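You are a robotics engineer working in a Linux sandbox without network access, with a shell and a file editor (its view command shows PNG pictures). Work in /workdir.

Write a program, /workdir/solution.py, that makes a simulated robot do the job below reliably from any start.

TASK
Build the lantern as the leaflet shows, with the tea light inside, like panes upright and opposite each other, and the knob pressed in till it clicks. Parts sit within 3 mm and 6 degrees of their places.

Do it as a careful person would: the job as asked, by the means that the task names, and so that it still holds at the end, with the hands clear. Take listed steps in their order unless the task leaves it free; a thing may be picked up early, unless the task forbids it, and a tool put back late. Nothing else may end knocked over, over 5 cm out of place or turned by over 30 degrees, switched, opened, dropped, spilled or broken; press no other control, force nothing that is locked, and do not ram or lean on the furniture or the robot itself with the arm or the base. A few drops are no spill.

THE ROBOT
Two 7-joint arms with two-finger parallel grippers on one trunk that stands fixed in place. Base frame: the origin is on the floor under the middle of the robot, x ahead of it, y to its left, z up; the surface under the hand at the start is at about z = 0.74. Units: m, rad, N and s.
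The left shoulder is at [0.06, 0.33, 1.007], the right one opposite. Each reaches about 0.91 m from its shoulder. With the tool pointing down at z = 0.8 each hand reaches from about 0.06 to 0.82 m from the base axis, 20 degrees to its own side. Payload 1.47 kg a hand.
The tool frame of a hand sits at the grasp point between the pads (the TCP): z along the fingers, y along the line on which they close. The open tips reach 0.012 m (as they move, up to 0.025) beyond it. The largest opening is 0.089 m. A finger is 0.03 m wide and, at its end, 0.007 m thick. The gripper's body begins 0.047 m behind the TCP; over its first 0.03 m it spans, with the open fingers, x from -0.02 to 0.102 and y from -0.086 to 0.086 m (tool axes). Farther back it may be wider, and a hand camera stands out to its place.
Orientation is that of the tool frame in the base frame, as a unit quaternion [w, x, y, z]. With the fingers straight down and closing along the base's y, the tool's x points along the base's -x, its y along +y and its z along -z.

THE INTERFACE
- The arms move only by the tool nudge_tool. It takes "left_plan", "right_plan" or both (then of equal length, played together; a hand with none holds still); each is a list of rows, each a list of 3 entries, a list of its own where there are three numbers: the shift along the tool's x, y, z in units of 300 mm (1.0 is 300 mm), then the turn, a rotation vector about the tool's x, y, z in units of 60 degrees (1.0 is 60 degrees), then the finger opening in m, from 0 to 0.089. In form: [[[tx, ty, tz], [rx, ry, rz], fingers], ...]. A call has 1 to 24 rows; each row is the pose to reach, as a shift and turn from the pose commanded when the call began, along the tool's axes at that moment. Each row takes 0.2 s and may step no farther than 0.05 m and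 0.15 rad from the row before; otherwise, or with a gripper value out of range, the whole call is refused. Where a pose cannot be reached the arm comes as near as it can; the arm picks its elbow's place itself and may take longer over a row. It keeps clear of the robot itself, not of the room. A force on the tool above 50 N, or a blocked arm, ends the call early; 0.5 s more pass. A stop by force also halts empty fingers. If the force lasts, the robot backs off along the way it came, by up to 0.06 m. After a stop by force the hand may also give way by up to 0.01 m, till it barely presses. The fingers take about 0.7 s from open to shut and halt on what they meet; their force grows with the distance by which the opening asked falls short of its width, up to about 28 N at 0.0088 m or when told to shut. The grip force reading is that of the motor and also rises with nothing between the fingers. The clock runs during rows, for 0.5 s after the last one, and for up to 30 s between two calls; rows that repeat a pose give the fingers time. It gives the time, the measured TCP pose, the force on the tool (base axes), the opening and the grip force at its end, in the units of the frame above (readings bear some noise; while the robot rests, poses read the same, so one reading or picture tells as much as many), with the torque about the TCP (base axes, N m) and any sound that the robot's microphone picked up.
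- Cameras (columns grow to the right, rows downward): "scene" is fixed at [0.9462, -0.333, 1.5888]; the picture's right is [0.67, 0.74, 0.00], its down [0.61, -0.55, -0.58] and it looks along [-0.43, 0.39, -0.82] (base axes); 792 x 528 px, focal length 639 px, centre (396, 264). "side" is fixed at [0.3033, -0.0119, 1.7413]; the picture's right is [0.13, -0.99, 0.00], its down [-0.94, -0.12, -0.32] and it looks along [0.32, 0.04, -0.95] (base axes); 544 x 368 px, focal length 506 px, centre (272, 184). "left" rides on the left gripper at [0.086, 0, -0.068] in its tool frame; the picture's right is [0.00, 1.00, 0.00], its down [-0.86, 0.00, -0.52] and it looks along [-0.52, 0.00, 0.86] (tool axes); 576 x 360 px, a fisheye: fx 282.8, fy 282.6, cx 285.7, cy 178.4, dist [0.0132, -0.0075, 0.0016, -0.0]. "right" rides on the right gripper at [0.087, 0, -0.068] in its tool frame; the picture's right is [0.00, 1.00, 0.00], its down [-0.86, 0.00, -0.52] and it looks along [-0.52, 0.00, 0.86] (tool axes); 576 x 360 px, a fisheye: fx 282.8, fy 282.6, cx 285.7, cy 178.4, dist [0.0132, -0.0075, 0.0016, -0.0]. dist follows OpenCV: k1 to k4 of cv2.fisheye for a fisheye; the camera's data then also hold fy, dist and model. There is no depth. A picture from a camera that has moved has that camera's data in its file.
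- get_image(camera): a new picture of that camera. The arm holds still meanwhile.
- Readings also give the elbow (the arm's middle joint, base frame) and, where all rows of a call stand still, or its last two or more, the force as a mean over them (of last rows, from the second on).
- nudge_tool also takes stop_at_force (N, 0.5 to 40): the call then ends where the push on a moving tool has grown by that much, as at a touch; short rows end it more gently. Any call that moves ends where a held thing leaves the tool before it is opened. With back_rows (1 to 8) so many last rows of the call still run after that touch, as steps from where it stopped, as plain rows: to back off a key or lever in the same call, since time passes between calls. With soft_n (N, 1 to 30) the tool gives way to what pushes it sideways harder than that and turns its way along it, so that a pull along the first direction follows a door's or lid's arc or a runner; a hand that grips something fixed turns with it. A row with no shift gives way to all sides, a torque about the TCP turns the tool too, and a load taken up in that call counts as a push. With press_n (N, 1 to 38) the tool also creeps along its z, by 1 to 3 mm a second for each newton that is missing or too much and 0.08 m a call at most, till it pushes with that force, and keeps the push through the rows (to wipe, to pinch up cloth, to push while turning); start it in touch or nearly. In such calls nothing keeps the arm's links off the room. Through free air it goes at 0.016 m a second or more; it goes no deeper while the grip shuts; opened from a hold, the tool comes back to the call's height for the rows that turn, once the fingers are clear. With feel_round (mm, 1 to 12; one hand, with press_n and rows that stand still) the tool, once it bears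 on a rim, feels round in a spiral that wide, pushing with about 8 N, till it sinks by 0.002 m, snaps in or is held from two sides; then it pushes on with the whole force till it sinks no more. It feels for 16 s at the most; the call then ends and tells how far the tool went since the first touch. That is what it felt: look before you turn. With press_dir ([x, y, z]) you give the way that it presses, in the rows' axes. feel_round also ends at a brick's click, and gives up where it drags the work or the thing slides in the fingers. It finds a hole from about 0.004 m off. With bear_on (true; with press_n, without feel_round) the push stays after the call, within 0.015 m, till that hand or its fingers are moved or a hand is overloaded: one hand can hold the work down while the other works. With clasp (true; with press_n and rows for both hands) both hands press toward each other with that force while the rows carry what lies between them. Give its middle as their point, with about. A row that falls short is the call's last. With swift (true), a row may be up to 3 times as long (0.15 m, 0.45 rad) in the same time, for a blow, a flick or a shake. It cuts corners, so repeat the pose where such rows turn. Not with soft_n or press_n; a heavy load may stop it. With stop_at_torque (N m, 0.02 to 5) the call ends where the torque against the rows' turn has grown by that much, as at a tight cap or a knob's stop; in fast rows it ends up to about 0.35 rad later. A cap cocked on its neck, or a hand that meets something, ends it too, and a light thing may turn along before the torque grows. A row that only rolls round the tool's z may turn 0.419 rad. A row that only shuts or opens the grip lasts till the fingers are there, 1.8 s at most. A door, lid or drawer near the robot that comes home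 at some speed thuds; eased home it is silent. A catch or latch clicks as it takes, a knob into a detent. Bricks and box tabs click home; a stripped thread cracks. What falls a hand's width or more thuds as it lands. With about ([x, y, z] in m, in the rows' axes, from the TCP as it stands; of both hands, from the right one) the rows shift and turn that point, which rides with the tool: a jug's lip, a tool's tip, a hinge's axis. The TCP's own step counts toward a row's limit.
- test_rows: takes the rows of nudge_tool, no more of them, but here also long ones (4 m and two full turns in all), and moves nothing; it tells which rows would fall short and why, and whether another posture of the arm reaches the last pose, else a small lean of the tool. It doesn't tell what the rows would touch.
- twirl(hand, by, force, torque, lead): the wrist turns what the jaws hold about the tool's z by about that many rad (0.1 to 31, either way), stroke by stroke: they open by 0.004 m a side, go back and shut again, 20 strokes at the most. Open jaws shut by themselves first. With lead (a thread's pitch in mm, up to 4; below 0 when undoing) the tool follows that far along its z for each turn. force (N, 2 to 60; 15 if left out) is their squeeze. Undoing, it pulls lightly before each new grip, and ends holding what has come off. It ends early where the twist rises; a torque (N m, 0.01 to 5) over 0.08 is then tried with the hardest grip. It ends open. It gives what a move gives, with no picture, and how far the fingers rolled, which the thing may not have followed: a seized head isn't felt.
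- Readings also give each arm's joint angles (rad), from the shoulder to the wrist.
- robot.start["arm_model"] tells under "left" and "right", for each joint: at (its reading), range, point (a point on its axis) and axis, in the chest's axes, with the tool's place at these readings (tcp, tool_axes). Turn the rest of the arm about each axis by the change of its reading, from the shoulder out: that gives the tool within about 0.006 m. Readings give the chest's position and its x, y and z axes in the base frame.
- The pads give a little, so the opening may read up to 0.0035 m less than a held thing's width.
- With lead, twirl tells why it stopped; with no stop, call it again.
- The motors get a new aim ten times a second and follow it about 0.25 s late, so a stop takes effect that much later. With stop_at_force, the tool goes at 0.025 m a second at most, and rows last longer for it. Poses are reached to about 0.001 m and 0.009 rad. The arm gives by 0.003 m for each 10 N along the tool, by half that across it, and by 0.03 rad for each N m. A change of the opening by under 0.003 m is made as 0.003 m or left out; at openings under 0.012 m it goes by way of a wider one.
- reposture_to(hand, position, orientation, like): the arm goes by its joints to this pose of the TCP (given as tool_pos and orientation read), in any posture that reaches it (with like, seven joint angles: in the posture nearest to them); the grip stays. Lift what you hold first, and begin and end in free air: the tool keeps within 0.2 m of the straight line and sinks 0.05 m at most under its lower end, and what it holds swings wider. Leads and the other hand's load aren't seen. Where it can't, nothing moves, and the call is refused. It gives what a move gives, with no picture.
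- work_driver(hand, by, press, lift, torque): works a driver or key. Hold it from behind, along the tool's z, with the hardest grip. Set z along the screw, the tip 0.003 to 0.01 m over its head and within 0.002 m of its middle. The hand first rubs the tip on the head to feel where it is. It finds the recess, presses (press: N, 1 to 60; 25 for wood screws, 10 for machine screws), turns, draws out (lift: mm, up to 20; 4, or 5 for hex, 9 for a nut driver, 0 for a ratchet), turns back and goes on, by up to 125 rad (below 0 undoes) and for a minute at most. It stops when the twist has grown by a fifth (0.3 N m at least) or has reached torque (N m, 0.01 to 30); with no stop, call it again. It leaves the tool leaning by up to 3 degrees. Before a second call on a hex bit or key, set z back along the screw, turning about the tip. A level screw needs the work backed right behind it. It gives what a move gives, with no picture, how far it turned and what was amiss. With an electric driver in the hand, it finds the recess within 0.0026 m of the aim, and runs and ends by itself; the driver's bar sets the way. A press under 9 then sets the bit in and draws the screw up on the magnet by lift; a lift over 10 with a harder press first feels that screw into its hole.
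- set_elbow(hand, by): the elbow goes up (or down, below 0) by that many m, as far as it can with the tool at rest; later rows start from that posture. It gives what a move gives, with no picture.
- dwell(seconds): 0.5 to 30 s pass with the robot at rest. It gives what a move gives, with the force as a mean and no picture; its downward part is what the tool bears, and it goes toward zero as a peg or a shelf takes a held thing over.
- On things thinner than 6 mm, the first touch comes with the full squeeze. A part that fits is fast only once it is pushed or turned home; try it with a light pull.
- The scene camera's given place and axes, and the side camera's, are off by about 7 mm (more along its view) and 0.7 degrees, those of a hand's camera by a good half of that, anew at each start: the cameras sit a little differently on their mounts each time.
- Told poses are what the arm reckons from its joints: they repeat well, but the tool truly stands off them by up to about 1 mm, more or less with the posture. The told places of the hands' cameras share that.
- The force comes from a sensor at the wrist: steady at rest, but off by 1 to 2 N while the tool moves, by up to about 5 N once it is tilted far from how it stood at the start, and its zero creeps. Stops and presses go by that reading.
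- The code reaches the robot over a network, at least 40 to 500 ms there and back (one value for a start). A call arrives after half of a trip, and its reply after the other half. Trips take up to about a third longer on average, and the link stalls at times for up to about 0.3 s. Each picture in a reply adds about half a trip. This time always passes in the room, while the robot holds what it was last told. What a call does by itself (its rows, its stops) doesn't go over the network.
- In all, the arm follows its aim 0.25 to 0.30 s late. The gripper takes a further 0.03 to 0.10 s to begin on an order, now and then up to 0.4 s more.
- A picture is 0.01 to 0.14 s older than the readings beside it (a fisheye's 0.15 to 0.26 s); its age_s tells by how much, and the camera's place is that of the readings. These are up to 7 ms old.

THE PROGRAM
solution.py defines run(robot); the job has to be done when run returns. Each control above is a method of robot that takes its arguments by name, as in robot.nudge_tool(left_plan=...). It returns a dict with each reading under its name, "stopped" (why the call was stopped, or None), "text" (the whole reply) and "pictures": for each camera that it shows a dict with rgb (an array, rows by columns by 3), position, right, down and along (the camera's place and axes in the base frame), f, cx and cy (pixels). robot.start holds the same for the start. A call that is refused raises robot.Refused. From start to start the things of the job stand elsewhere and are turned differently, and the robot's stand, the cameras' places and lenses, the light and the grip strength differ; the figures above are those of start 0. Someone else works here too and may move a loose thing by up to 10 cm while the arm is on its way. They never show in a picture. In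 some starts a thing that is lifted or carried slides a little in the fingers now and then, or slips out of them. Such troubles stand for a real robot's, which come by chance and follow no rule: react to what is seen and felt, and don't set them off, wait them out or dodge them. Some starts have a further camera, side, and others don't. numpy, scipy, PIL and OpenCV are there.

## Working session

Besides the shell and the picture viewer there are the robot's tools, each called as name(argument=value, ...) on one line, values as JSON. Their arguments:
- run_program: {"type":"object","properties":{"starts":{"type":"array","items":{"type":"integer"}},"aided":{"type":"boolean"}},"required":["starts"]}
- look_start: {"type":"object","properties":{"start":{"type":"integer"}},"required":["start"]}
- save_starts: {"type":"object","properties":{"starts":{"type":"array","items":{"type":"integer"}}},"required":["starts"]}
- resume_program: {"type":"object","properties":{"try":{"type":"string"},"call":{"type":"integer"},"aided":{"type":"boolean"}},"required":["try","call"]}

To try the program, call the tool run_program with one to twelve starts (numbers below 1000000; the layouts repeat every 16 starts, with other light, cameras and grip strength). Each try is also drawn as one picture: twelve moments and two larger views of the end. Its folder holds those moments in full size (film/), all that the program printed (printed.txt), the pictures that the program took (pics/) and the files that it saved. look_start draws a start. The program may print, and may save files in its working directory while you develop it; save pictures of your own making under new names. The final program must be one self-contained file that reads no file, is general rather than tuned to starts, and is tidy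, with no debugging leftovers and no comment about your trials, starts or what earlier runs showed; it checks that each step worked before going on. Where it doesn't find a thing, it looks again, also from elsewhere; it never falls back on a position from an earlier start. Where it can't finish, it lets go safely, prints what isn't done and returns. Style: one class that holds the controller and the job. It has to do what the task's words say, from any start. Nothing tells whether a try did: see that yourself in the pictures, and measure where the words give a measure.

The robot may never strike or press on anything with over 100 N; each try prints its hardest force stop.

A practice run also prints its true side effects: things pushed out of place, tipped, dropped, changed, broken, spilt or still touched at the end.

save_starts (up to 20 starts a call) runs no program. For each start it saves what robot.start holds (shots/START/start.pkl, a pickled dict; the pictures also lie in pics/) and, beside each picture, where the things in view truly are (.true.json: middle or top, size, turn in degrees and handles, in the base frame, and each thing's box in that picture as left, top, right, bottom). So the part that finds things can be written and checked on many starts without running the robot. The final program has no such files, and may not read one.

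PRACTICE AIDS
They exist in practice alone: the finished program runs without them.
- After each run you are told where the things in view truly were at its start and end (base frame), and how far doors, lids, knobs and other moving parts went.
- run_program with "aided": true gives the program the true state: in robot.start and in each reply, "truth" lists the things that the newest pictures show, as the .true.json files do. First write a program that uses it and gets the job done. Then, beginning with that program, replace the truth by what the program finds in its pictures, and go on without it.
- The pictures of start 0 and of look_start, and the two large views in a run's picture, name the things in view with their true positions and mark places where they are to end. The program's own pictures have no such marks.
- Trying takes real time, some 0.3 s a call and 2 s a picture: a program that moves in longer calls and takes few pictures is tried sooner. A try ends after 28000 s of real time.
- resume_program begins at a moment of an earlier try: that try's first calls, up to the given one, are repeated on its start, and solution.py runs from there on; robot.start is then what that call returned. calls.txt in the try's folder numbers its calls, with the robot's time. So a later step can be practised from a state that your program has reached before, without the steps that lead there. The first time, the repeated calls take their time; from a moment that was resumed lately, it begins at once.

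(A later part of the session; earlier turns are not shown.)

```bash
cd /workdir; sed -n 1,320p src/60_job.py
```

```text
    # ---- Knowing the lantern

    def open_slots(self):
        """The empty slots of the leaflet's first unfinished step."""
        empty = [slot for slot in self.slots if slot.part is None]
        return [slot for slot in empty if slot.kind == empty[0].kind]

    def progress(self):
        return sum(slot.part is not None for slot in self.slots)

    def bearers(self, slot):
        under = {'red pane': 'post', 'green pane': 'post', 'frame': 'post', 'roof': 'frame', 'knob': 'roof'}.get(slot.kind)
        return [other for other in self.slots if other.kind == under and other.part and norm((other.pose - slot.pose)[:2, 3]) < 65]

    def seat(self, slot):
        """The pose for a slot, taken from the tops of the parts that it will touch."""
        bearers = self.bearers(slot)
        if not bearers:
            return self.base.pose @ slot.pose
        corners = np.array(slab(12, 12, *[bearers[0].part.shape.high[2]] * 2))
        nominal = np.vstack([moved(self.base.pose @ other.pose, corners) for other in bearers])
        actual = np.vstack([moved(other.part.pose, corners) for other in bearers])
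        a, b = ((points - points.mean(0)) @ (1, 1j, 0) for points in (nominal, actual))
        shift = pose(actual.mean(0) * (1, 1, 0)) @ yawed(np.angle(b @ a.conj(), deg=True)) @ pose(-nominal.mean(0) * (1, 1, 0))
        return shift @ self.base.pose @ slot.pose

    def sitting(self, part, slot):
        """A part's pose, turned as its slot has it, if it sits there; the knob may still want pressing. Else None."""
        spec, slack = KINDS[part.kind], 4.5 if part.kind == 'knob' else 1
        for flip, turn in itertools.product(spec.flips, spec.turns):
            where = part.pose @ flip @ yawed(turn)
            off = inv(self.base.pose @ slot.pose) @ where
            if (norm(off[:2, 3]) < 4.5 and abs(off[2, 3]) < 3.5 * slack
                    and norm(turn_of(off)[:2]) < 3.5 * slack and abs(turn_of(off)[2]) < 9):
                return where
        return None

    def admit(self, part, slot):
        """Counts a part to the lantern if it sits in a slot. A pane's edges are hidden, but the grooves tell its place."""
        where = self.sitting(part, slot)
        if where is not None:
            part.pose, slot.part = self.seat(slot) if part.kind.endswith('pane') else where, part
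        return where is not None

    def crooked(self):
        """The slots whose posts lean. A light touch tips a post, and it may stay jammed so."""
        return [slot for slot in self.slots if slot.kind == 'post' and slot.part and tilt_of(slot.part.pose) > 1.7]

    def plumb(self, slots, views):
        """Sees which of the posts in some slots have come to lean, or stand upright again."""
        for slot in [slot for slot in slots if slot.kind == 'post' and slot.part]:
            marks = [(0.5, slot.part.pose)]
            for turn in (UPRIGHT, (5, 0, 0), (-5, 0, 0), (0, 5, 0), (0, -5, 0)):
                trial = self.new_thing('post', self.base.pose @ slot.pose @ pose(turn=turn), None)
                support = fit([trial], self.scenery(slot.part), views, (0.3, 0.3, 0.3, 3, 3, 0.5), (8, 4, 2), axes=trial.pose)
                marks.append((support - 0.05 * any(turn), trial.pose))
                if support > 0.8:
                    break
            found = max(marks, key=lambda mark: mark[0])[1]
            if among(slot, self.crooked()) or tilt_of(found) > 1.7:
                slot.part.pose = found

    def dismiss(self, slot):
        """Counts a slot's part as loose again, and so the panes that it bears."""
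        for other in [other for other in self.slots if other.part and among(slot, self.bearers(other))] + [slot]:
            other.part.doubt, other.part = ANY_WAY, None

    def confirm_lantern(self, views):
        """Empties the slots of parts that have been upset. Those that others have shut in stay as they are."""
        filled = [slot for slot in self.slots if slot.part is not None]
        filled = filled[-1:] if self.slots[-3].part else filled[1:]
        self.plumb(filled, views)
        for slot in filled[::-1]:
            share, shown = filling(slot.part, self.scenery(slot.part), views)
            if shown > 0.2 and share < 0.3:
                self.things = self.scenery(slot.part)
                self.dismiss(slot)

    def intruders(self):
        """The loose parts that lie on the base or reach over it, and not where they belong."""
        parts = [thing for name, spec in KINDS.items() if spec.depth for thing in self.loose(name)
                 if all(self.sitting(thing, slot) is None for slot in self.open_slots() if slot.kind == name)]
        skins = [moved(inv(self.base.pose) @ part.pose, part.shape.skin) for part in parts]
        return [part for part, skin in zip(parts, skins) if ((abs(skin[:, :2]).max(1) < 58) & (skin[:, 2] > 13)).any()]

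    # ---- Choosing grasps

    def effort(self, hand, tools, rise):
        """The cost of tool poses that the hand must also reach from above, and their postures; NaN out of reach."""
        _, first, index = np.unique(tools.reshape(-1, 16).round(2) + 0.0, axis=0, return_index=True, return_inverse=True)
        distinct, arm = tools.reshape(-1, 4, 4)[first], self.arms[hand]
        low, high = np.full((2, len(first), 7), np.nan)
        upright = lean_of(distinct) < 103
        low[upright] = solve(arm, distinct[upright])
        reached = ~np.isnan(low[:, 0])
        if reached.any():
            high[reached] = solve_from(arm, raised(rise) @ distinct[reached], low[reached])
        costs = np.maximum(strain(low), strain(high)) + 0.3 * lean_of(distinct) + 25 * np.maximum(0, -distinct[:, 2, 0])
        return costs[index].reshape(tools.shape[:-2]), low[index].reshape(*tools.shape[:-2], 7)

    def crowding(self, part, tool, grasp, opening):
        """The cost of having the hand on a part, shut and open, among the other things."""
        obstacles, pieces = self.scenery(part), gripper(tool, opening)
        if (gap_between(gripper(tool, grasp.width), [], 1) < 0.1 or gap_between(pieces, obstacles, 1) < 0.6
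                or gap_between(gripper(tool, max(0, grasp.width - 5))[:2], obstacles, 1, -np.inf) < 0.3):
            return np.inf
        gap = min(gap_between(gripper(tool @ raised(-back), opening), obstacles, 8) for back in (7, 22, 40))
        return 6 * (8 - gap) + 2 * overreach(pieces) if gap > 0.5 else np.inf

    def plan(self, part, errands):
        """The best hand, grasp and errand for a part, or None. Each errand has a goal and a cost."""
        spec, options = KINDS[part.kind], []
        goals, tolls = np.array([errand.goal for errand in errands]), np.array([errand.cost for errand in errands])
        grasps = [Record(start=part.pose @ flip, **vars(grasp)) for flip in spec.flips for grasp in spec.grasps
                  if lean_of(part.pose @ flip @ grasp.tool) < 64]
        for hand in HANDS if grasps else ():
            pick, first = self.effort(hand, np.array([grasp.start @ grasp.tool for grasp in grasps]), 45)
            place, second = self.effort(hand, goals[:, None] @ np.array([grasp.tool for grasp in grasps]), spec.depth + spec.sag + 20)
            costs = pick + place + tolls[:, None] + [grasp.cost for grasp in grasps] + 1.5 * abs(first - second).max(2)
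            costs += self.dice.uniform(0, 15 * self.setbacks[self.progress()], costs.shape)
            options += [(costs[g, k], hand, g, k) for g, k in np.argwhere(np.isfinite(costs))]
        best, at_pick = None, {}
        for cost, hand, g, k in sorted(options):
            if best is not None and cost >= best.cost:
                break
            grasp, tool = grasps[k], grasps[k].start @ grasps[k].tool
            if k not in at_pick:
                fits = part is self.base or gap_between(gripper(tool, grasp.opening), [part], 2) > 0.5
                at_pick[k] = self.crowding(part, tool, grasp, grasp.opening) if fits else np.inf
            cost += at_pick[k]
            if cost < (best.cost if best else np.inf):
                cost += max(self.crowding(part, where @ grasp.tool, grasp, grasp.width + 9) for where in (goals[g], *errands[g].via))
            if cost < (best.cost if best else np.inf):
                best = Record(cost=cost, hand=hand, grasp=grasp, errand=errands[g])
        return best

    def errands_to(self, slots, turns):
        return [errand_to(raised(short) @ self.seat(slot) @ yawed(turn), short, slot, turn, short)
                for slot in slots for turn in turns for short in KINDS[slot.kind].shorts]

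    def bare_spot(self, things):
        """A place on the table that is in easy reach and far from some things."""
        spots = np.array([(x, y) for x in range(430, 700, 15) for y in range(-420, 421, 15)])
        points = np.vstack([moved(thing.pose, thing.shape.skin[:120])[:, :2] for thing in things])
        room = np.minimum(norm(spots[:, None] - points, axis=2).min(1), 130)
        return spots[(room - 0.15 * norm(spots - (540, 0), axis=1)).argmax()]

    def detours(self, part, errands):
        """Errands that put a part where it can be taken in a better way: on a bare stretch of the table, or in its block.

        As a last resort it is put on the table as it is held, to tip over there.
        """
        spot = self.bare_spot(self.scenery(part))
        attitudes = [(turn, height) for turn, height in table_attitudes(part.kind) if turn[2, 2] > -0.9]
        goals = [pose((*(spot - moved(turn, part.shape.middle)[:2]), height)) @ turn for turn, height in attitudes[::len(attitudes) // 14 + 1]]
        goals += [where for spec, where in self.homes if spec is KINDS[part.kind] and not self.overlaps(self.new_thing(part.kind, where, None))]
        result = []
        for goal in goals:
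            onward = self.plan(Record(**{**vars(part), 'pose': goal}), errands)
            cost = onward.cost if onward else 900 - 300 * goal[2, 2] + self.dice.uniform(0, 60)
            result += [errand_to(goal @ yawed(spin), cost) for spin in KINDS[part.kind].turns]
        points = moved(part.pose, part.shape.skin)
        foot = pose((*-points.mean(0)[:2], -points[:, 2].min())) @ part.pose
        return result + [errand_to(yawed(yaw, (*spot, TABLE)) @ foot, 1400) for yaw in range(0, 360, 45)]

    def choose(self, part, slots):
        """How to put a part into one of some slots or, if no grasp allows that, where it can be grasped anew."""
        errands = self.errands_to(slots, KINDS[part.kind].turns)
        choice = self.plan(part, errands)
        if choice is None and part.kind == 'post':
            choice = self.plan(part, self.errands_to(slots, QUARTERS))
        return choice or self.plan(part, self.detours(part, errands))

    def nearest(self, part, shift=(0, 0, 0)):
        """The gap between a part, when shifted, and the thing closest to it; and that thing."""
        points = moved(part.pose, part.shape.skin) + shift
        return min(((distance(thing.shape, moved(inv(thing.pose), points)).min(), thing) for thing in self.scenery(part)),
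                   key=lambda entry: entry[0])

    def plan_push(self, part, options):
        """Of some strokes of the shut fingers, the best that a free hand can make without touching other things; or None."""
        tools = np.reshape([[option.tool, pose(option.way) @ option.tool] for option in options], (-1, 2, 4, 4))
        hands = [hand for hand in HANDS if options and self.held[hand] is None]
        costs = np.array([self.effort(hand, tools, 45)[0].max(1) + [option.cost for option in options] for hand in hands])
        others = [thing for thing in self.scenery(part) if not among(thing, self.held.values())]
        for side, k in sorted(np.argwhere(np.isfinite(costs)), key=lambda index: costs[tuple(index)]):
            best = options[k]
            if all(gap_between(gripper(pose(shift) @ best.tool, 0), others, 2) > 1.2
                   for shift in (*np.linspace(0, best.way, 7), -30 * best.tool[:3, 2])):
                return hands[side], best
        return None

    def plan_shove(self, part):
        """A stroke that takes a part towards more room: a push on its side, or a drag with the fingers pressed on a flat face.

        A knob on its head is pushed over.
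        """
        points, others, options = moved(part.pose, part.shape.skin), self.scenery(part), []
        crowd, (gap, wall) = np.vstack([moved(thing.pose, thing.shape.skin[:200]) for thing in others]), self.nearest(part)
        level = points[:, 2].min() + (21 if part.kind == 'knob' and part.pose[2, 2] < -0.9 else 2)
        face = np.flatnonzero(part.shape.normals @ part.pose[2, :3] > 0.88)[:12 * (KINDS[part.kind].turns != ALL_ROUND)]
        for turn, length in itertools.product(range(0, 360, 30), (40, 70, 110, 160)):
            axes = levelled(wall.pose, 0) @ yawed(turn)
            way, local = length * axes[:3, 0], moved(inv(axes), points)
            if min(self.nearest(part, way * share + (0, 0, 4))[0] for share in np.linspace(0, 1, 9)) < min(2, gap) - 1:
                continue
            room = norm((crowd - points.mean(0) - way)[:, :2], axis=1) - 0.4 * (crowd[:, 2] - TABLE)
            stretch = min(self.stretch(hand, points.mean(0) + way) for hand in HANDS)
            cost = (0.3 * length - 3 * min(70, room.min()) + max(580, stretch) + 4 * max(650, stretch)
                    + 5 * max(150, abs(points.mean(0)[0] + way[0] - 570)))
            middle = local.mean(0)
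            options += [stroke(cost + 2 * abs(aside), axes, (local[:, 0].min() - 10, middle[1] + aside, level), yaw, pitch, way, 0.8)
                        for aside in range(-15, 16, 3) for yaw in (90, 270) for pitch in (0, -12, 12, -24, 24, -40, 40)]
            options += [stroke(cost + 30 + norm(point - middle - (20, 0, 0)), axes, point + (0, 0, 2), yaw, pitch, way, -1.5)
                        for point in local[face] for yaw in QUARTERS for pitch in (0, -25, 25, -45, 45)]
        return self.plan_push(part, options)

    def plan_straightening(self, slot):
        """A push on the head of a leaning post that ends where its side will be when it stands upright."""
        upright, head = self.base.pose @ slot.pose, slab(18, 18, 92, 105)
        axes = yawed(np.angle(slot.part.pose[:2, 2] @ (-1, -1j), deg=True), moved(upright, (0, 0, 95)))
        start, end = (moved(inv(axes) @ where, head)[:, 0].min() for where in (slot.part.pose, upright))
        return self.plan_push(slot.part, [stroke(0, axes, (start - 14, 0, -2), yaw, pitch, (end - start + 6.5) * axes[:3, 0])
                                          for yaw in (90, 270) for pitch in (0, -15, 15, -30, 30)])

    def plan_slide(self):
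        """Poses that lead the base into the clear and into easy reach of both hands; and the small parts in that way."""
        start, others = self.base.pose, self.scenery(self.base)
        moves = np.array([(0, 0, 0)] + [(x - start[0, 3], y - start[1, 3], yaw) for x in range(455, 680, 12)
                                        for y in range(-180, 181, 12) for yaw in (0, -14, 14, -28, 28)])
        ways = np.array([[pose((x, y, 0)) @ start @ yawed(yaw) for x, y, yaw in np.linspace(0, move, 6)] for move in moves])
        back = inv(ways)[..., :2, :]
        gaps = np.array([abs(back[..., :3] @ moved(thing.pose, thing.shape.skin[:120]).T + back[..., 3:]).max(2).min(2) - 60
                         for thing in others])
        crowding = 2 * np.maximum(0, 45 - gaps[..., -1]) + 1000 * (gaps.min(2) < np.minimum(10, gaps[..., 0] - 1))
        tolls = np.array([{'roof': 50, 'tea light': 50, 'knob': 90}.get(thing.kind, np.inf) for thing in others])
        stretch = np.maximum(*[self.stretch(hand, ways[:, -1, :3, 3]) for hand in HANDS])
        costs = (np.maximum(stretch, 600) + 2 * np.maximum(stretch, 655) + np.minimum(crowding, tolls[:, None]).sum(0)
                 + 0.1 * norm(moves[:, :2], axis=1) + 0.2 * abs(moves[:, 2]))
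        best = costs.argmin()
        if stretch[0] < 660 or costs[best] > costs[0] - 35:
            return None, []
        return ways[best], [thing for thing, wanted in zip(others, crowding[:, best] > tolls) if wanted]

    # ---- Taking

    def examine(self, part):
        """Measures a loose part from close by, and sees which way round it is. Returns the views."""
        self.focus = part.pose[:2, 3]
        hand = self.free_hand(self.focus)
        views = self.inspect(hand, part, (190,) * (4 if part.doubt == ANY_WAY else 2))
        if self.measure(part, views, (7, 4, 2, 2)) < 0.38:
            self.things = self.things if part is self.base else self.scenery(part)
            raise RuntimeError(f'the {part.kind} is not where it was seen')
        if part.kind.endswith('pane') and upside_down(part, self.things, views):
            part.pose = part.pose @ turned_over(104, (1, 0, 0))
        if part.kind == 'post':
            for _ in range(3):
                if groove_turn(part, self.things, views)[1] < 0.7:
                    views = self.inspect(hand, part, (190,), views)
                    self.measure(part, views)
            part.pose = part.pose @ yawed(groove_turn(part, self.things, views)[0])
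        part.pose = bedded(part)
        return views

    def take(self, part, choice, views):
        hand, grasp, part.pose = choice.hand, choice.grasp, choice.grasp.start
        self.park(other_hand(hand))
        self.set_jaws(hand, grasp.opening)
        self.travel(hand, part.pose @ grasp.tool @ raised(-40))
        view = self.look(hand)
        share, shown = filling(part, self.scenery(part), [view])
        if shown > 0.015 and share < 0.27:
            raise RuntimeError(f'the {part.kind} is not where it was seen')
        self.measure(part, views + [view], (3, 2), (1.5, 1.5, 0.5, 0.5, 0.5, 2))
        part.pose = bedded(part)
        goal = part.pose @ grasp.tool
        self.straight(hand, goal @ raised(-30))
        shut, spread = (gap_between(gripper(goal, opening), []) for opening in (grasp.width, grasp.opening))
        if shut < 1.4:
            self.straight(hand, goal, 3, stop_at_force=5)
            self.sink(hand, spread + 3, 3)
            self.straight(hand, raised(spread - shut + 0.3) @ self.aim[hand])
        else:
            self.straight(hand, goal, 3, stop_at_force=5)
        if norm((self.tool(hand) - goal)[:3, 3]) > 3:
            raise RuntimeError(f'the fingers met something before the {part.kind}')
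        self.set_jaws(hand, 0)
        if abs(self.width(hand) - grasp.width + 1) > 3.2 or self.width(hand) < 1:
            self.set_jaws(hand, grasp.opening)
            raise RuntimeError(f'the fingers did not close on the {part.kind}')
        off = inv(self.tool(hand)) @ part.pose @ grasp.tool
        part.grip = pose(off[:3, 3] * (1, 0, 1), turn_of(off) * (0, 1, 0)) @ inv(grasp.tool)
        part.origin, part.width, part.pose = part.pose, self.width(hand), self.tool(hand) @ part.grip
        self.held[hand], self.errand, self.clicked = part, choice.errand, False
        if KINDS[part.kind].sag and part.doubt != ANY_WAY:
            self.homes.append((KINDS[part.kind], part.origin))
        self.lift(hand, 35, self.way_out(hand))

    def push(self, hand, move):
        """Makes a stroke with the shut fingers."""
        self.park(other_hand(hand))
        self.jaws[hand] = 0.0
        self.travel(hand, move.tool @ raised(-35))
        self.straight(hand, move.tool, 3, stop_at_force=5)
        if move.rise:
            self.sink(hand, 5 - move.rise, 3)
            self.straight(hand, raised(move.rise) @ self.aim[hand])
        self.straight(hand, pose(move.way) @ self.aim[hand], 3, stop_at_force=9 if move.rise < 0 else 6)
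        self.straight(hand, pose(-4 * unit(move.way)) @ self.aim[hand] @ raised(-40), 5)

    def shove(self, part, views):
        """Pushes a part away from what it lies against, if there is a way to. It then has to be found again."""
        gap, wall = self.nearest(part)
        if gap < 25 and wall.doubt and not among(wall, self.lantern()):
            self.measure(wall, views, (3, 2))
        choice = self.plan_shove(part)
        if choice is not None:
            self.push(*choice)
```

```bash
cd /workdir; sed -n 320,620p src/60_job.py
```

```text
            self.push(*choice)
            self.things = self.scenery(part)

    def straighten(self, slot):
        """Pushes a leaning post upright. If it does not stay so, it has to be put in anew."""
        for hand in sorted(HANDS, key=lambda side: self.held[side] is not None):
            self.reach(hand, [self.resting_pose(hand)])
        self.focus = slot.part.pose[:2, 3]
        for last in (False, False, True):
            self.plumb([slot], self.inspect(self.free_hand(self.focus), slot.part))
            if not among(slot, self.crooked()):
                return
            choice = None if last else self.plan_straightening(slot)
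            if choice is not None:
                self.push(*choice)
        self.dismiss(slot)
        raise RuntimeError('a post does not stand upright')

    def fetch(self, slots):
        """Takes up a part for one of some slots, unless it sits there already; but first any other that is in the way."""
        name = slots[0].kind
        if not self.loose(name):
            raise RuntimeError(f'no {name} is to be seen')
        part = min(self.loose(name) + self.intruders(), key=lambda thing: (
            thing.kind != name or all(self.sitting(thing, slot) is None for slot in slots), thing.snags, thing.kind == name,
            norm((thing.pose - self.base.pose)[:2, 3]) / (3 if thing.doubt == ANY_WAY else 1)))
        views = self.examine(part)
        if part.kind != name:
            choice = self.plan(part, self.detours(part, self.errands_to([slot for slot in self.slots if slot.kind == part.kind], (0,))))
        elif any(self.admit(part, slot) for slot in slots):
            return self.confirm_lantern(views)
        else:
            choice = self.choose(part, slots)
        if choice is None:
            part.snags += 1
            self.shove(part, views)
            raise RuntimeError(f'the {part.kind} could not be grasped as it lay')
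        self.take(part, choice, views)

    def settle_base(self):
        """If the base should be slid elsewhere, takes up a part that is in its way, or else the base."""
        way, hindrances = self.plan_slide()
        choice, part = None, [*hindrances, self.base][0]
        if way is not None:
            views, errands = self.examine(part), [errand_to(way[-1], via=way[1:-1])]
            if hindrances:
                spot = self.bare_spot(self.scenery(part) + [self.new_thing('base', where, None) for where in way])
                errands = [errand_to(pose((*spot - part.pose[:2, 3], 0)) @ part.pose @ yawed(turn)) for turn in KINDS[part.kind].turns]
            choice = self.plan(part, errands)
        self.settled = choice is None
        if choice is not None:
            self.take(part, choice, views)

    # ---- Putting

    def watch(self, hand):
        """Brings the free hand to where its camera sees the foot of the held part from the side."""
        helper, part = other_hand(hand), self.held[hand]
        self.jaws[helper] = 89.0
        self.reach(helper, self.vantages(helper, part.pose[:3, 3], 285, (-26, -36, -46), subject=part,
                                         drop=KINDS[part.kind].depth + KINDS[part.kind].sag + 20, across=part.pose[:3, 0] if part.kind.endswith('pane')
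                                         else np.cross(self.tool(hand)[:3, 1], (0, 0, 1))))

    def sight(self, hand):
        """Pictures from both hands. The lantern is measured in the first one that shows it well; the other is made to agree."""
        own, side, group = self.look(hand), self.look(other_hand(hand)), self.lantern()
        carry(group, levelled(self.base.pose, TABLE))
        before = self.base.pose
        first = fit(group, self.things, [own], (2, 2, 0.7, 0.1, 0.1, 1.5), (6, 3, 2), axes=before)
        carry(group, self.base.pose if first > 0.55 else before)
        before = self.base.pose
        second = fit(group, self.things, [side], (3, 3, 1.5, 0.3, 0.3, 1.5), (8, 4, 2, 2), axes=before)
        leads = second > max(0.55, first + 0.1) and first < 0.7
        carry(group + [side], levelled(self.base.pose, TABLE) if leads else before)
        if max(first, second) < 0.42:
            raise RuntimeError('the lantern is not where it was seen')
        return [own, side] if second > 0.35 and not self.parked(other_hand(hand)) else [own]

    def gauge(self, hand, slot):
        """Measures the parts that will bear the held one, and how that lies in the fingers: it may have slid or swung."""
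        views, part, tool = self.sight(hand), self.held[hand], self.tool(hand)
        self.plumb(self.bearers(slot), views)
        for bearer in self.bearers(slot):
            fit([bearer.part], self.things, views, (0.5, 0.5, 0.1, 0.3, 0.3, 1), (3, 2), axes=bearer.part.pose)
        axes = tool @ pose((0, 0, 15), (0, np.degrees(np.arctan2(-tool[2, 0], -tool[2, 2])), 0))
        others, marks = self.scenery(part), []
        for slide, swing in itertools.product(range(0, 19 + KINDS[part.kind].sag, 9), (0, -9, 9)):
            trial = Record(**{**vars(part), 'pose': axes @ pose((0, 0, slide), (0, swing, 0)) @ inv(axes) @ part.pose})
            support = fit([trial], others, views, (1, 0.4, 5, 0.4, 2, 0.01), (10, 5, 2, 2), axes=axes)
            marks.append((support - 0.1 * bool(slide or swing), trial.pose))
            if marks[-1][0] > 0.8:
                break
        part.pose = max(marks, key=lambda mark: mark[0])[1]
        part.grip = inv(tool) @ part.pose

    def line_up(self, hand, goal):
        """Brings the held part's foot over a goal. The joints settle a little differently at each approach."""
        part, wish = self.held[hand], goal
        self.straight(hand, wish @ inv(part.grip), 5)
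        for allowed in (0.35, 0.4, 0.45, 0.5, 0.6):
            miss = (goal - part.pose)[:3, 3] * (1, 1, 0)
            if norm(miss) < allowed:
                break
            wish = pose(0.5 * miss) @ wish
            self.follow(hand, [raised(rise) @ wish @ inv(part.grip) for rise in (5, 5, 0, 0)])

    def sink(self, hand, depth, force):
        """Lowers the hand until it meets something, gently at both ends of the way."""
        drops = [0.0]
        while drops[-1] < depth:
            drops.append(drops[-1] + (5 if 12 < drops[-1] < depth - 18 else 1.3))
        self.follow(hand, [raised(-drop) @ self.aim[hand] for drop in drops[1:]], stop_at_force=force)

    def press(self, hand, forces, over):
        """Pushes down with one force after another until the knob clicks, keeping the hand over a pose; then eases off."""
        for force in [*forces, 2]:
            if force == 2 or not self.clicked:
                back = pose((over - self.tool(hand))[:3, 3] * (1, 1, 0))
                self.follow(hand, [back @ self.aim[hand]] * 6, press_n=force, press_dir=(-self.aim[hand][2, :3]).tolist())

    def stick_knob(self, hand, slot):
        """Presses the held knob down, ever harder, until it will stand by itself. Returns whether its peg is in the hole."""
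        knob, roof = self.held[hand], self.bearers(slot)[0].part
        self.sink(hand, 11, 3)
        start = self.tool(hand)
        for force in (11, 14, 17, 20, 23):
            self.press(hand, (force - 5, force), start)
            self.gauge(hand, slot)
            *aside, height = (inv(roof.pose @ raised(roof.shape.high[2])) @ knob.pose)[:3, 3]
            if self.clicked or height < 3.6 or norm(aside) + height > 7:
                break
        return self.clicked or norm(aside) + height < 7

    def thread_pane(self, hand, errand, goal):
        """Lowers the held pane into its grooves. If it misses one, it tips the post with too little force to feel."""
        pane = self.held[hand]
        for height in (74, errand.short):
            self.sink(hand, (pane.pose - goal)[2, 3] - height, 4)
            self.plumb(self.bearers(errand.slot), self.sight(hand))
            if (pane.pose - goal)[2, 3] > height + 4.5 or self.crooked():
                return False
        return True

    def insert(self, hand, errand, goal):
        """Lowers the held part from just over its seat. Returns whether it went in."""
        part, depth = self.held[hand], KINDS[errand.slot.kind].depth
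        if part.kind == 'knob':
            return self.stick_knob(hand, errand.slot)
        if errand.short:
            return self.thread_pane(hand, errand, goal)
        self.sink(hand, depth + 9, 4 if part.kind == 'tea light' else 8)
        return (part.pose - goal)[2, 3] < min(4.5, 0.55 * depth)

    def release(self, hand):
        part, self.held[hand] = self.held[hand], None
        self.set_jaws(hand, min(89, part.width + 10))
        self.straight(hand, self.aim[hand] @ raised(-40), 8)

    def put(self, hand, errand):
        """Puts the held part into its slot and checks that it sits there."""
        part, slot = self.held[hand], errand.slot
        spec = KINDS[part.kind]
        self.travel(hand, raised(spec.depth + spec.sag + 20) @ self.seat(slot) @ yawed(errand.turn) @ inv(part.grip))
        self.watch(hand)
        if spec.sag:
            self.gauge(hand, slot)
            self.straight(hand, raised(spec.depth + 15) @ self.seat(slot) @ yawed(errand.turn) @ inv(part.grip), 8)
        for trial in TRIALS:
            self.gauge(hand, slot)
            if self.crooked():
                return
            goal, aside = self.seat(slot) @ yawed(errand.turn), unit(self.tool(hand)[:3, 1] * (1, 1, 0))
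            shift = spec.play * (trial[0] * np.cross(aside, (0, 0, 1)) + trial[1] * aside)
            self.line_up(hand, pose(shift) @ raised(spec.depth + 3) @ goal)
            if self.insert(hand, errand, goal):
                break
            self.straight(hand, raised(max(5, spec.depth + 6 - (part.pose - goal)[2, 3])) @ self.aim[hand], 8)
        else:
            raise RuntimeError(f'the {part.kind} does not go in')
        part.pose, part.doubt = part.pose if part.kind == 'knob' else goal, ANY_WAY
        self.release(hand)
        views = self.sight(hand)
        agreement = self.measure(part, views, (5, 3, 2), (0.5, 0.5, 2, 0.7, 0.7, 1))
        if agreement > (0.35 if errand.short else 0.6) and self.admit(part, slot):
            self.confirm_lantern(views)
        else:
            self.plumb(self.slots, views)

    def set_down(self, hand, goal):
        """Puts the held part on the table or back where it was taken from."""
        part = self.held[hand]
        if part is self.base:
            return self.slide_base(hand, goal)
        hover = 22 + KINDS[part.kind].sag
        self.travel(hand, raised(hover + 6) @ goal @ inv(part.grip))
        for trial in TRIALS[:6]:
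            self.line_up(hand, pose((*trial, hover)) @ goal)
            self.sink(hand, hover + 6, 4)
            if (part.pose - goal)[2, 3] < 6:
                break
        self.release(hand)
        part.doubt = ANY_WAY

    def slide_base(self, hand, goal):
        """Leads the base along the table: its rim gives too little hold to carry it over other things."""
        self.straight(hand, raised(1) @ goal @ inv(self.base.grip), 4, stop_at_force=6)
        self.release(hand)
        self.examine(self.base)

    def press_knob(self):
        """Presses on the knob with the shut fingers, ever harder, until it clicks."""
        knob = self.slots[-1].part
        over = moved(knob.pose, (0, 0, knob.shape.high[2] + finger_tip(0) + 12))
        tools = np.array([downward(yaw, 0, over) for yaw in range(0, 360, 20)])
        costs = np.nan_to_num([self.effort(hand, tools, 20)[0] for hand in HANDS], nan=1e9)
        side, k = np.unravel_index(costs.argmin(), costs.shape)
        hand = HANDS[side]
        self.park(other_hand(hand))
        self.jaws[hand] = 0.0
        self.travel(hand, tools[k])
        self.sight(hand)
        self.straight(hand, pose((moved(knob.pose, (0, 0, knob.shape.high[2])) - over) * (1, 1, 0)) @ tools[k])
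        self.sink(hand, 19, 3)
        if self.reading['stopped']:
            self.press(hand, (9, 15, 21, 27, 33, 38), self.tool(hand))
        self.straight(hand, raised(40) @ self.aim[hand], 8)
        if not self.clicked:
            raise RuntimeError('the knob has not clicked')

    # ---- The job

    def advance(self):
        """Does the next thing that is needed."""
        holder, slots = next((hand for hand in HANDS if self.held[hand]), None), self.open_slots()
        if not self.surveyed:
            self.survey()
        elif holder and self.errand.slot is None:
            self.set_down(holder, self.errand.goal)
        elif self.crooked() and (holder or not self.intruders()):
            self.straighten(self.crooked()[0])
        elif holder and among(self.errand.slot, slots):
            self.put(holder, self.errand)
        elif holder:
            self.set_down(holder, self.held[holder].origin)
        elif not self.settled:
            self.settle_base()
        elif slots:
            self.fetch(slots)
        elif not self.clicked:
            self.press_knob()
        else:
            self.check()

    def check(self):
        """Looks the finished lantern over from a few sides."""
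        middle = moved(self.base.pose, (0, 0, 130))
        views = self.observe(self.free_hand(middle), middle, (260, 260, 260), pitches=(0, -14, -28))
        self.find_lantern(views)
        self.confirm_lantern(views)
        self.finished = not self.open_slots()

    def stand_back(self):
        """Puts down what is held and takes both hands away."""
        for hand in HANDS:
            try:
                if self.held[hand]:
                    self.set_down(hand, self.held[hand].origin)
                self.withdraw()
            except (RuntimeError, self.robot.Refused) as trouble:
                print(f'While standing back: {trouble}.')

    def build(self):
        for hand in HANDS:
            self.unfold(hand)
        for _ in range(100):
            done = self.progress()
            if self.finished or self.setbacks[done] > 9:
                break
            try:
                self.advance()
            except (RuntimeError, self.robot.Refused) as trouble:
                print(f'Setback: {trouble}.')
                self.setbacks[done] += 1
                self.surveyed = False
                for part in filter(None, self.held.values()):
                    if self.setbacks[done] % 2 == 0:
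                        self.errand = errand_to(part.origin)
        self.stand_back()
        undone = [slot.kind for slot in self.slots if slot.part is None] + ['click of the knob'] * (not self.clicked)
        print(f"Not done: {', '.join(undone)}." if undone else 'The lantern is built.')


def run(robot):
    LanternBuilder(robot).build()
```

```bash
cd /workdir; ls runs | tail -8; cat dev/story.sh dev/lg2.sh dev/wrap.py dev/exp_drill.py; ls runs/028_91 | head -40
```

```text
025_start89
026_start81
026_start82
027_start82
028_start83
028_start84
028_start91
028_start92
#!/bin/bash
# story.sh RUN : one-line story of a run
awk '/^#[0-9]+ /{n=substr($1,2)} /^< plan/{p=$0; sub(/< plan [0-9.]*s /,"",p); next} /^> take /{print n":"$0 p; next} /^DROP|^Setback|^placed|^> straighten|^> shove|^> set_down|^< insert .*False|^CRASH|^Not done|^The lantern/{print n":"$0}' /workdir/runs/$1/log.txt | sed -e "s/Setback: the //; s/placed \([a-z ]*\) \[.*/OK/; s/ out of the fingers//; s/'//g; s/, /,/g; s/> take \[\([a-z ]*\)\]/\1/; s/< insert.*False/miss/; s/is not where it was seen/NOTSEEN/; s/could not be grasped as it lay/NOGRASP/; s/(left,/(L/; s/(right,/(R/; s/DROP (.*/DROP/; s/> //" | awk -F: '{k=$2; if(k==last){c++} else {if(NR>1)printf "%s%s; ",prev,(c>1?" x"c:""); prev=$0; last=k; c=1}} END{print prev}'
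#!/bin/bash
# lg2.sh run pattern nth nlines [width]: condensed log from the nth match on
awk -v pat="$2" -v k="$3" '$0~pat{c++} c>=k' /workdir/runs/$1/log.txt | grep -v "^< \(add\|take\|put\|examine\|fetch\|find\)\|^> \(plan\|examine\)\|^= state" | sed -e 's/nudge_tool //; s/ {} / /; s/stopped in row \([0-9]*\).*by as much as.*/STOP\1/; s/  */ /g; s/\[ /[/g; s/ \]/]/g; s/moved.*ERR/ERR/; s/, .press_dir[^]]*\]//; s/ t=[0-9.]*//; s/.stop_at_force.: /saf/' | awk '/ pic /{printf "%s ",$1; next} 1' | cut -c1-${5:-150} | head -$4

# ---------------- dev wrapper
import pickle as _pk, time as _tm, builtins as _bi, traceback as _tb
LOG=open('log.txt','w',buffering=1)
np.set_printoptions(precision=2,suppress=True,linewidth=220)
_T=[]
_NM={'base':'lantern base','post':'grooved post','tea light':'battery tea light','red pane':'red star pane','green pane':'green tree pane','frame':'top frame','roof':'lantern roof','knob':'brass knob'}
def _err(t):
    mid=moved(t.pose,t.shape.middle); c=[x for x in _T if x['name']==_NM.get(t.kind,t.kind)]
    if not c: return ''
    x=min(c,key=lambda x:norm(np.array(x['centre'])*1000-mid)); yaw=np.degrees(np.arctan2(t.pose[1,0],t.pose[0,0])); per=360 if t.kind=='post' else 90
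    return f" ERR {mid-np.array(x['centre'])*1000} yaw {(yaw-x['yaw']+per/2)%per-per/2:.1f} tilt {np.degrees(np.arccos(min(1,t.pose[2,2]))):.1f}/{x.get('tilt')}"
class _Rec:
    def __init__(s,r): s._r=r; s.start=r.start; s.Refused=r.Refused; s.n=0; s.f=open('calls.pkl','wb'); s.t=r.start['t']; s._dump(('start',{},r.start))
    def _dump(s,x): _pk.dump(x,s.f); s.f.flush()
    def __getattr__(s,name):
        fn=getattr(s._r,name)
        def call(**kw):
            s.n+=1
            if 'DRILL' in globals() and name=='nudge_tool': _drill(kw)
            try: r=fn(**kw)
            except s.Refused as e:
                s._dump((name,kw,str(e))); print(f'#{s.n} {name} REFUSED {e}',file=LOG); raise
            s._dump((name,kw,r)); s.t=r.get('t',s.t)
            if name=='get_image' and r.get('truth'): _T[:]=r['truth']
            h=kw.get('hand') or kw.get('camera') or ('left' if 'left_plan' in kw else 'right')
            if name=='get_image': print(f'#{s.n} pic {h}',file=LOG)
            else:
                if 'DRILL' in globals() and DRILL.get('fired'): print('DROP',DRILL.pop('fired'),file=LOG)
                ex=[l for l in r['text'].split('\n') if not l.startswith(('left_','right_','t:','chest','stopped','left joints allow','right joints allow'))]
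                print(f"#{s.n} t={s.t} {name} {h} n={len(kw.get(h+'_plan',[]))} {({k:v for k,v in kw.items() if k not in('left_plan','right_plan','hand','position','orientation','like')})} p={np.array(r[h+'_tool_pos'])*1000} w={r[h+'_width']*1000:.1f} F={r[h+'_wrist_force']} {str(r['stopped'])[:90] if r['stopped'] else ''} {ex if ex else ''}",file=LOG)
            return r
        return call
_fit=fit
_FITS=open('fits.pkl','wb'); _REC=[]
def fit(group,scenery,views,spread,*a,**k):
    before=[t.pose.copy() for t in group]; vp=[v.pose.copy() for v in views]
    p=group[0].pose.copy(); q=_fit(group,scenery,views,spread,*a,**k); d=group[0].pose
    _pk.dump(dict(kinds=[t.kind for t in group],before=before,after=[t.pose.copy() for t in group],views=[(v.n,p) for v,p in zip(views,vp)],scenery=[(t.kind,t.pose.copy()) for t in scenery if not any(t is g for g in group)],spread=spread,a=a,k=k,q=q,n=_REC[0].n),_FITS); _FITS.flush()
    if spread[0]>2e-3: print(f"      fit {group[0].kind}{'+' if len(group)>1 else ''} v={len(views)} q={q:.2f} at {d[:3,3]} moved {(d-p)[:3,3]} turned {turn_of(d@inv(p))}"+_err(group[0]),file=LOG)
    return q
def print(*a,file=None,**k):
    if file is None: _bi.print(*a,**k)
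    _bi.print(*a,file=LOG,**k)
def _trace(name):
    f=getattr(LanternBuilder,name,None)
    if f is None: return
    def g(self,*a,**k):
        t=_tm.process_time(); print(f"> {name} {[getattr(x,'kind',x) for x in [y[0] if isinstance(y,list) and y and name=='fetch' else getattr(y,'slot',y) for y in a] if isinstance(x,str) or hasattr(x,'kind')]}",file=LOG)
        r=f(self,*a,**k)
        print(f"< {name} {_tm.process_time()-t:.1f}s {r if isinstance(r,(float,bool,np.floating)) else (r.hand,round(r.cost),r.grasp.width,getattr(r.errand,'turn',0),getattr(r.errand,'short',0),round(float(lean_of(r.grasp.start@r.grasp.tool))),round(float(lean_of(r.errand.goal@r.grasp.tool)))) if name=='plan' and r else [(t.kind,t.pose[:3,3].round().tolist()) for t in self.things] if name=='take_stock' else ''}",file=LOG); return r
    setattr(LanternBuilder,name,g)
for _n in 'straighten insert shove take put plan survey calibrate take_stock press_knob examine settle_base fetch set_down check detours find_lantern'.split(): _trace(_n)
_admit=LanternBuilder.admit
def _adm(self,part,slot):
    off=(inv(self.base.pose@slot.pose)@part.pose)[:3,3].round(1); r=_admit(self,part,slot)
    if r: print('placed',part.kind,off,file=LOG)
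    return r
LanternBuilder.admit=_adm
_look=LanternBuilder.look
def _lk(self,hand):
    v=_look(self,hand); v.n=_REC[0].n; return v
LanternBuilder.look=_lk
_run=run
def run(robot):
    t=_tm.time(); r=_Rec(robot); _REC.append(r); _run(r); print('real',round(_tm.time()-t),'cpu',round(_tm.process_time()))
def _snap(name):
    f=getattr(LanternBuilder,name,None)
    if f is None: return
    def g(self,*a,**k):
        n=_REC[0].n; _pk.dump({k_:v for k_,v in vars(self).items() if k_!='robot'},open(f'state_{n}.pkl','wb')); print(f'= state {n}',file=LOG)
        return f(self,*a,**k)
    setattr(LanternBuilder,name,g)
for _n in ('fetch','press_knob'): _snap(_n)
def _resumed(robot,run_,n):
    b=LanternBuilder.__new__(LanternBuilder); b.__dict__.update(_pk.load(open(f'/workdir/runs/{run_}/state_{n}.pkl','rb'))); b.robot=robot; robot.n=n; _B.append(b)
    b.__dict__.setdefault('setbacks',[0]*13); b.__dict__.setdefault('homes',[])
    for t in b.things: t.shape=shape_of(t.kind,t.pose); t.doubt=ANY_WAY if t.doubt==ANY_WAY else t.doubt; t.__dict__.setdefault('snags',0)
    return b
_init=LanternBuilder.__init__; _B=[]
def _ini(self,robot): _init(self,robot); _B.append(self)
LanternBuilder.__init__=_ini
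_run2=run
def run(robot):
    try: _run2(robot)
    except Exception as e:
        print('CRASH',repr(e),[f'{f.name}:{f.lineno}' for f in _tb.extract_tb(e.__traceback__) if f.name not in('g','run')])
    finally:
        if _B: _pk.dump({k_:v for k_,v in vars(_B[-1]).items() if k_!='robot'},open('state_end.pkl','wb'))

# drop drill: opens the fingers on the way for some parts
DRILL=dict(p={'tea light':.4,'post':.12,'red pane':.45,'green pane':.45,'frame':.7,'roof':.7,'knob':.7},done=set(),rng=None)
_lift=LanternBuilder.lift
def _lf(self,hand,least,*a):
    part=self.held[hand]
    if DRILL['rng'] is None: DRILL['rng']=np.random.default_rng(int(abs(self.base.pose[:2,3]).sum()*1000))
    r=DRILL['rng']
    if least and self.progress() not in DRILL['done'] and self.errand.slot is not None:
        DRILL['done'].add(self.progress())
        if r.random()<DRILL['p'].get(part.kind,0): DRILL['arm']=dict(hand=hand,skip=int(r.random()<0.75),w=part.width,kind=part.kind)
    _lift(self,hand,least,*a)
LanternBuilder.lift=_lf
def _drill(kw):
    a=DRILL.get('arm'); plan=a and kw.get(a['hand']+'_plan')
    if not plan: return
    if a['skip']: a['skip']-=1; return
    k=int(DRILL['rng'].integers(min(2,len(plan)-1),max(3,min(14,len(plan)-3))))
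    plan+=[list(plan[-1]) for _ in range(min(24-len(plan),max(0,k+8-len(plan))))]
    for row in plan[k:k+3]: row[2]=min(0.089,(a['w']+7)/1000)
    DRILL['fired']=(a['kind'],k,len(plan)); del DRILL['arm']
_adv=LanternBuilder.advance
def _ad(self):
    if self.setbacks[self.progress()]>5: self.finished=True; return
    _adv(self)
LanternBuilder.advance=_adls: cannot access 'runs/028_91': No such file or directory
```

```bash
cd /workdir; bash dev/story.sh 028_start91; echo; grep -n "take \['knob" runs/028_start91/log.txt | head; bash dev/lg2.sh 028_start91 "> put ..knob" 1 110 170
```

```text
50:tea light(R0,38,315,0,0,0); 57:DROP; 58:tea light slipped.; 80:tea light(L686,38,0,0,31,60); 88:set_down [left]; 103:tea light(R1,38,255,0,0,0); 124:OK; 129:post(L1,18,0,0,0,0); 150:OK; 155:post(L1,18,0,0,0,0); 163:DROP; 164:post slipped.; 186:post(L70,18,0,0,0,90); 210:OK; 215:post(L2,18,0,0,0,0); 236:OK; 241:post(L3,18,0,0,0,0); 265:OK; 270:red pane(R23,3,0,22,2,0); 276:DROP; 299:OK; 304:red pane(R23,3,0,22,2,0); 330:OK; 335:green pane(R25,3,0,22,2,0); 342:DROP; 343:green pane slipped.; 390:green pane(L136,3,180,46,10,80); 411:miss; 425:OK; 431:green pane(R25,3,0,22,2,0); 456:miss x2; 489:OK; 489:Setback: no post is to be seen.; 510:OK x3; 532:frame(L1,32,0,0,0,0); 551:OK; 556:roof(R1,26,90,0,0,0); 563:DROP; 564:roof slipped.; 586:roof(R2,26,0,0,0,1); 609:OK; 615:knob(R42,18,0,0,1,80); 757:knob does not go in. x2; 893:set_down [right]; 893:right hand has no clear way.; 908:set_down [right]; 908:right hand has no clear way.; 923:set_down [right]; 923:right hand has no clear way.; 937:set_down [right]; 937:right hand has no clear way.; 940:set_down [right]; 949:Not done: knob,click of the knob.

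1828:> take ['knob']
```

```bash
cd /workdir; sed -n '1828,$p' runs/028_start91/log.txt | grep -v "^< \(add\|take\|put\|examine\|fetch\|find\)\|^> \(plan\|examine\)\|^= state" | sed -e 's/nudge_tool //; s/ {} / /; s/  */ /g; s/\[ /[/g; s/ \]/]/g; s/moved.*ERR/ERR/; s/, .press_dir[^]]*\]//; s/ t=[0-9.]*//; s/.stop_at_force.: /saf/' | awk '/ pic /{printf "%s ",$1; next} 1' | cut -c1-170 | sed -n 8,75p
```

```text
#622 right n=4 {saf3} p=[678.6 -6.3 764.] w=31.6 F=[-0.1, 0.2, 0.8] stopped in row 4 (right hand): the force on the tool changed by as much as was asked; the 
#623 right n=2 p=[678.4 -6.3 765.1] w=31.6 F=[-0.4, 0.3, 0.4] 
#624 right n=3 p=[678.4 -6.2 765.2] w=17.6 F=[-0.2, 0.6, 0.5] 
#625 right n=7 p=[678.9 -6.4 799.6] w=17.6 F=[0.0, 0.4, -0.3] 
> put ['right', 'knob']
#626 right n=24 p=[520.1 63.6 1007.8] w=17.6 F=[0.5, -1.0, 0.4] 
#627 right n=7 p=[488.3 47.1 949.3] w=17.6 F=[0.6, -0.5, 0.1] 
#628 left n=17 p=[556. 158. 1084.5] w=88.8 F=[-0.6, -0.8, 1.2] 
#629 #630  fit base+ v=1 q=0.80 at [498.2 53.06 739.61] ERR [0.19 -5.94 -0.36] yaw -1.0 tilt 0.1/0
 fit base+ v=1 q=0.53 at [499.4 58.78 744.27] ERR [1.45 -0.25 4.3] yaw -0.3 tilt 0.5/0
 fit roof v=2 q=0.60 at [496.86 56. 863.06] ERR [-2.12 -1.75 -2.91] yaw -0.4 tilt 1.0/0
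 fit knob v=2 q=0.57 at [497.16 57.97 926.41] ERR [-2.46 -1.72 -1.6] yaw -22.9 tilt 3.1/2
 fit knob v=2 q=0.61 at [497.07 57.89 926.4] ERR [-2.49 -1.74 -1.62] yaw -22.9 tilt 3.7/2
 fit knob v=2 q=0.58 at [497.11 57.96 926.54] ERR [-2.54 -1.79 -1.47] yaw -22.9 tilt 2.7/2
 fit knob v=2 q=0.56 at [497.18 57.96 926.4] ERR [-2.44 -1.71 -1.61] yaw -22.9 tilt 3.2/2
 fit knob v=2 q=0.59 at [497.09 57.89 926.35] ERR [-2.46 -1.7 -1.67] yaw -22.9 tilt 3.8/2
 fit knob v=2 q=0.56 at [497.27 58.08 926.44] ERR [-2.43 -1.7 -1.57] yaw -22.9 tilt 2.4/2
 fit knob v=2 q=0.20 at [500.54 63.61 915.07] ERR [0.17 3.02 -12.96] yaw -22.9 tilt 4.4/2
 fit knob v=2 q=0.03 at [495.8 55.88 908.6] ERR [-3.12 -2.9 -19.54] yaw -22.9 tilt 10.4/2
 fit knob v=2 q=0.22 at [502.07 63.84 912.21] ERR [1.27 2.79 -15.89] yaw -23.0 tilt 8.4/2
#631 right n=5 p=[487.3 45.4 930.2] w=17.6 F=[0.5, -0.4, -0.2] 
> insert ['right', 'knob']
#632 right n=9 {saf3} p=[487.2 45.4 925.8] w=17.6 F=[0.8, -0.7, -0.1] stopped in row 6 (right hand): the force on the tool changed by as much as was asked; the 
#633 right n=6 {'press_n': 6} p=[487.7 45.6 925.2] w=17.6 F=[-0.1, -1.0, 5.8] 
#634 right n=6 {'press_n': 11} p=[487.5 45.5 924.4] w=17.6 F=[-0.2, -1.7, 10.0] 
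#635 right n=6 {'press_n': 2} p=[486.9 45.6 924.6] w=17.6 F=[1.6, -0.7, 3.5] 
#636 #637  fit base+ v=1 q=0.86 at [496.92 52.6 740.27] ERR [-1.08 -6.4 0.29] yaw -0.7 tilt 0.0/0
 fit base+ v=1 q=0.49 at [499.07 58.27 743.28] ERR [1.1 -0.75 3.3] yaw -0.2 tilt 0.3/0
 fit roof v=2 q=0.64 at [495.49 54.86 863.76] ERR [-2.46 -3.9 -2.22] yaw -0.4 tilt 1.0/0
 fit knob v=2 q=0.48 at [496.02 55.63 904.11] ERR [-2.03 -2.4 -0.89] yaw -22.4 tilt 0.4/1
 fit knob v=2 q=0.45 at [495.74 55.37 903.89] ERR [-2.06 -2.41 -1.11] yaw -22.4 tilt 1.9/1
 fit knob v=2 q=0.45 at [497.51 57.61 904.62] ERR [-1.55 -1.65 -0.53] yaw -22.4 tilt 10.6/1
 fit knob v=2 q=0.26 at [497.45 57.01 894.03] ERR [-0.68 -1.05 -10.97] yaw -22.4 tilt 0.9/1
 fit knob v=2 q=0.28 at [493.48 56.55 897.61] ERR [-3.37 -0.27 -7.55] yaw -22.4 tilt 10.6/1
 fit knob v=2 q=0.32 at [501.12 61.63 897.72] ERR [1.94 2.33 -7.46] yaw -22.3 tilt 11.3/1
 fit knob v=2 q=0.21 at [495.12 53.62 890.89] ERR [-2.7 -4.08 -14.12] yaw -22.5 tilt 2.2/1
 fit knob v=2 q=0.21 at [492.32 51.22 891.34] ERR [-4.38 -5.25 -13.88] yaw -22.6 tilt 12.9/1
 fit knob v=2 q=0.21 at [498.33 58.46 892.64] ERR [-0.58 -0.52 -12.46] yaw -22.3 tilt 8.6/1
#638 right n=6 {'press_n': 9} p=[487.4 45.6 924.4] w=17.6 F=[-0.2, -1.1, 8.4] 
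#639 right n=6 {'press_n': 14} p=[487.4 45.4 923.3] w=17.6 F=[-0.2, -1.4, 14.4] 
#640 right n=6 {'press_n': 2} p=[487. 45.2 923.7] w=17.6 F=[1.3, -0.3, 1.3] 
#641 #642  fit base+ v=1 q=0.85 at [497. 52.18 740.34] ERR [-1. -6.82 0.36] yaw -0.5 tilt 0.0/0
 fit base+ v=1 q=0.50 at [497.21 56.57 742.56] ERR [-0.71 -2.42 2.59] yaw -0.2 tilt 0.6/0
 fit roof v=2 q=0.58 at [495.3 53.85 863.86] ERR [-2.68 -3.92 -2.12] yaw -0.6 tilt 0.9/0
 fit knob v=2 q=0.49 at [496.34 55.54 903.42] ERR [-2.06 -2.89 -0.6] yaw -22.4 tilt 3.7/1
 fit knob v=2 q=0.50 at [496.13 54.22 903.33] ERR [-2.04 -3.74 -0.67] yaw -22.5 tilt 1.1/1
 fit knob v=2 q=0.46 at [496.94 56.03 903.47] ERR [-1.82 -2.71 -0.59] yaw -22.3 tilt 6.8/1
 fit knob v=2 q=0.60 at [496.31 53.64 902.94] ERR [-1.85 -4.41 -1.06] yaw -22.4 tilt 1.1/1
 fit knob v=2 q=0.34 at [494.05 51.6 901.36] ERR [-3.22 -5.39 -2.73] yaw -22.6 tilt 8.0/1
 fit knob v=2 q=0.47 at [497.79 56.52 903.69] ERR [-1.41 -2.65 -0.47] yaw -22.2 tilt 10.7/1
 fit knob v=2 q=0.13 at [494.7 54.79 889.03] ERR [-3.22 -3.15 -14.97] yaw -22.4 tilt 0.6/1
 fit knob v=2 q=0.25 at [496.26 56.27 885.15] ERR [-1.16 -1.11 -18.89] yaw -22.4 tilt 5.4/1
 fit knob v=2 q=0.36 at [499.6 60.42 885.01] ERR [0.46 1.09 -19.16] yaw -22.3 tilt 11.2/1
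#643 right n=6 {'press_n': 12} p=[487.6 45.2 923.3] w=17.6 F=[-0.8, -0.4, 11.2] 
#644 right n=6 {'press_n': 17} p=[487.6 45.5 922.7] w=17.6 F=[-1.0, -1.5, 16.7] 
#645 right n=6 {'press_n': 2} p=[486.8 45.4 923.] w=17.6 F=[1.7, -0.4, 2.9] 
#646 #647  fit base+ v=1 q=0.87 at [496.53 52.42 740.47] ERR [-1.47 -6.58 0.5] yaw -0.8 tilt 0.0/0
 fit base+ v=1 q=0.51 at [497.45 56.79 742.7] ERR [-0.5 -2.2 2.72] yaw -0.2 tilt 0.5/0
 fit roof v=2 q=0.64 at [494.86 53.72 864.] ERR [-3.13 -4.06 -1.97] yaw -1.0 tilt 0.9/0
 fit knob v=2 q=0.59 at [496.57 52.84 903.05] ERR [-1.22 -4.86 0.04] yaw -22.6 tilt 2.3/1
 fit knob v=2 q=0.45 at [496.01 52.04 903.46] ERR [-1.3 -5.06 0.39] yaw -22.6 tilt 7.2/1
 fit knob v=2 q=0.52 at [497.64 56.2 903.23] ERR [-1.58 -3.1 0.06] yaw -22.5 tilt 11.4/1
 fit knob v=2 q=0.46 at [494.53 50.82 899.61] ERR [-3.7 -7.28 -3.4] yaw -22.5 tilt 1.6/1
 fit knob v=2 q=0.31 at [491.91 46.66 898.83] ERR [-4.89 -9.86 -4.38] yaw -22.7 tilt 12.3/1
 fit knob v=2 q=0.48 at [494.58 51.03 898.48] ERR [-4.27 -7.77 -4.6] yaw -22.4 tilt 7.5/1
 fit knob v=2 q=0.26 at [493.5 53.23 890.83] ERR [-4.49 -4.74 -12.17] yaw -22.5 tilt 0.2/1
 fit knob v=2 q=0.30 at [495.93 54.64 884.34] ERR [-1.41 -2.55 -18.72] yaw -22.6 tilt 6.7/1
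 fit knob v=2 q=0.25 at [495.74 55.35 890.81] ERR [-3.16 -3.62 -12.29] yaw -22.5 tilt 8.5/1
```

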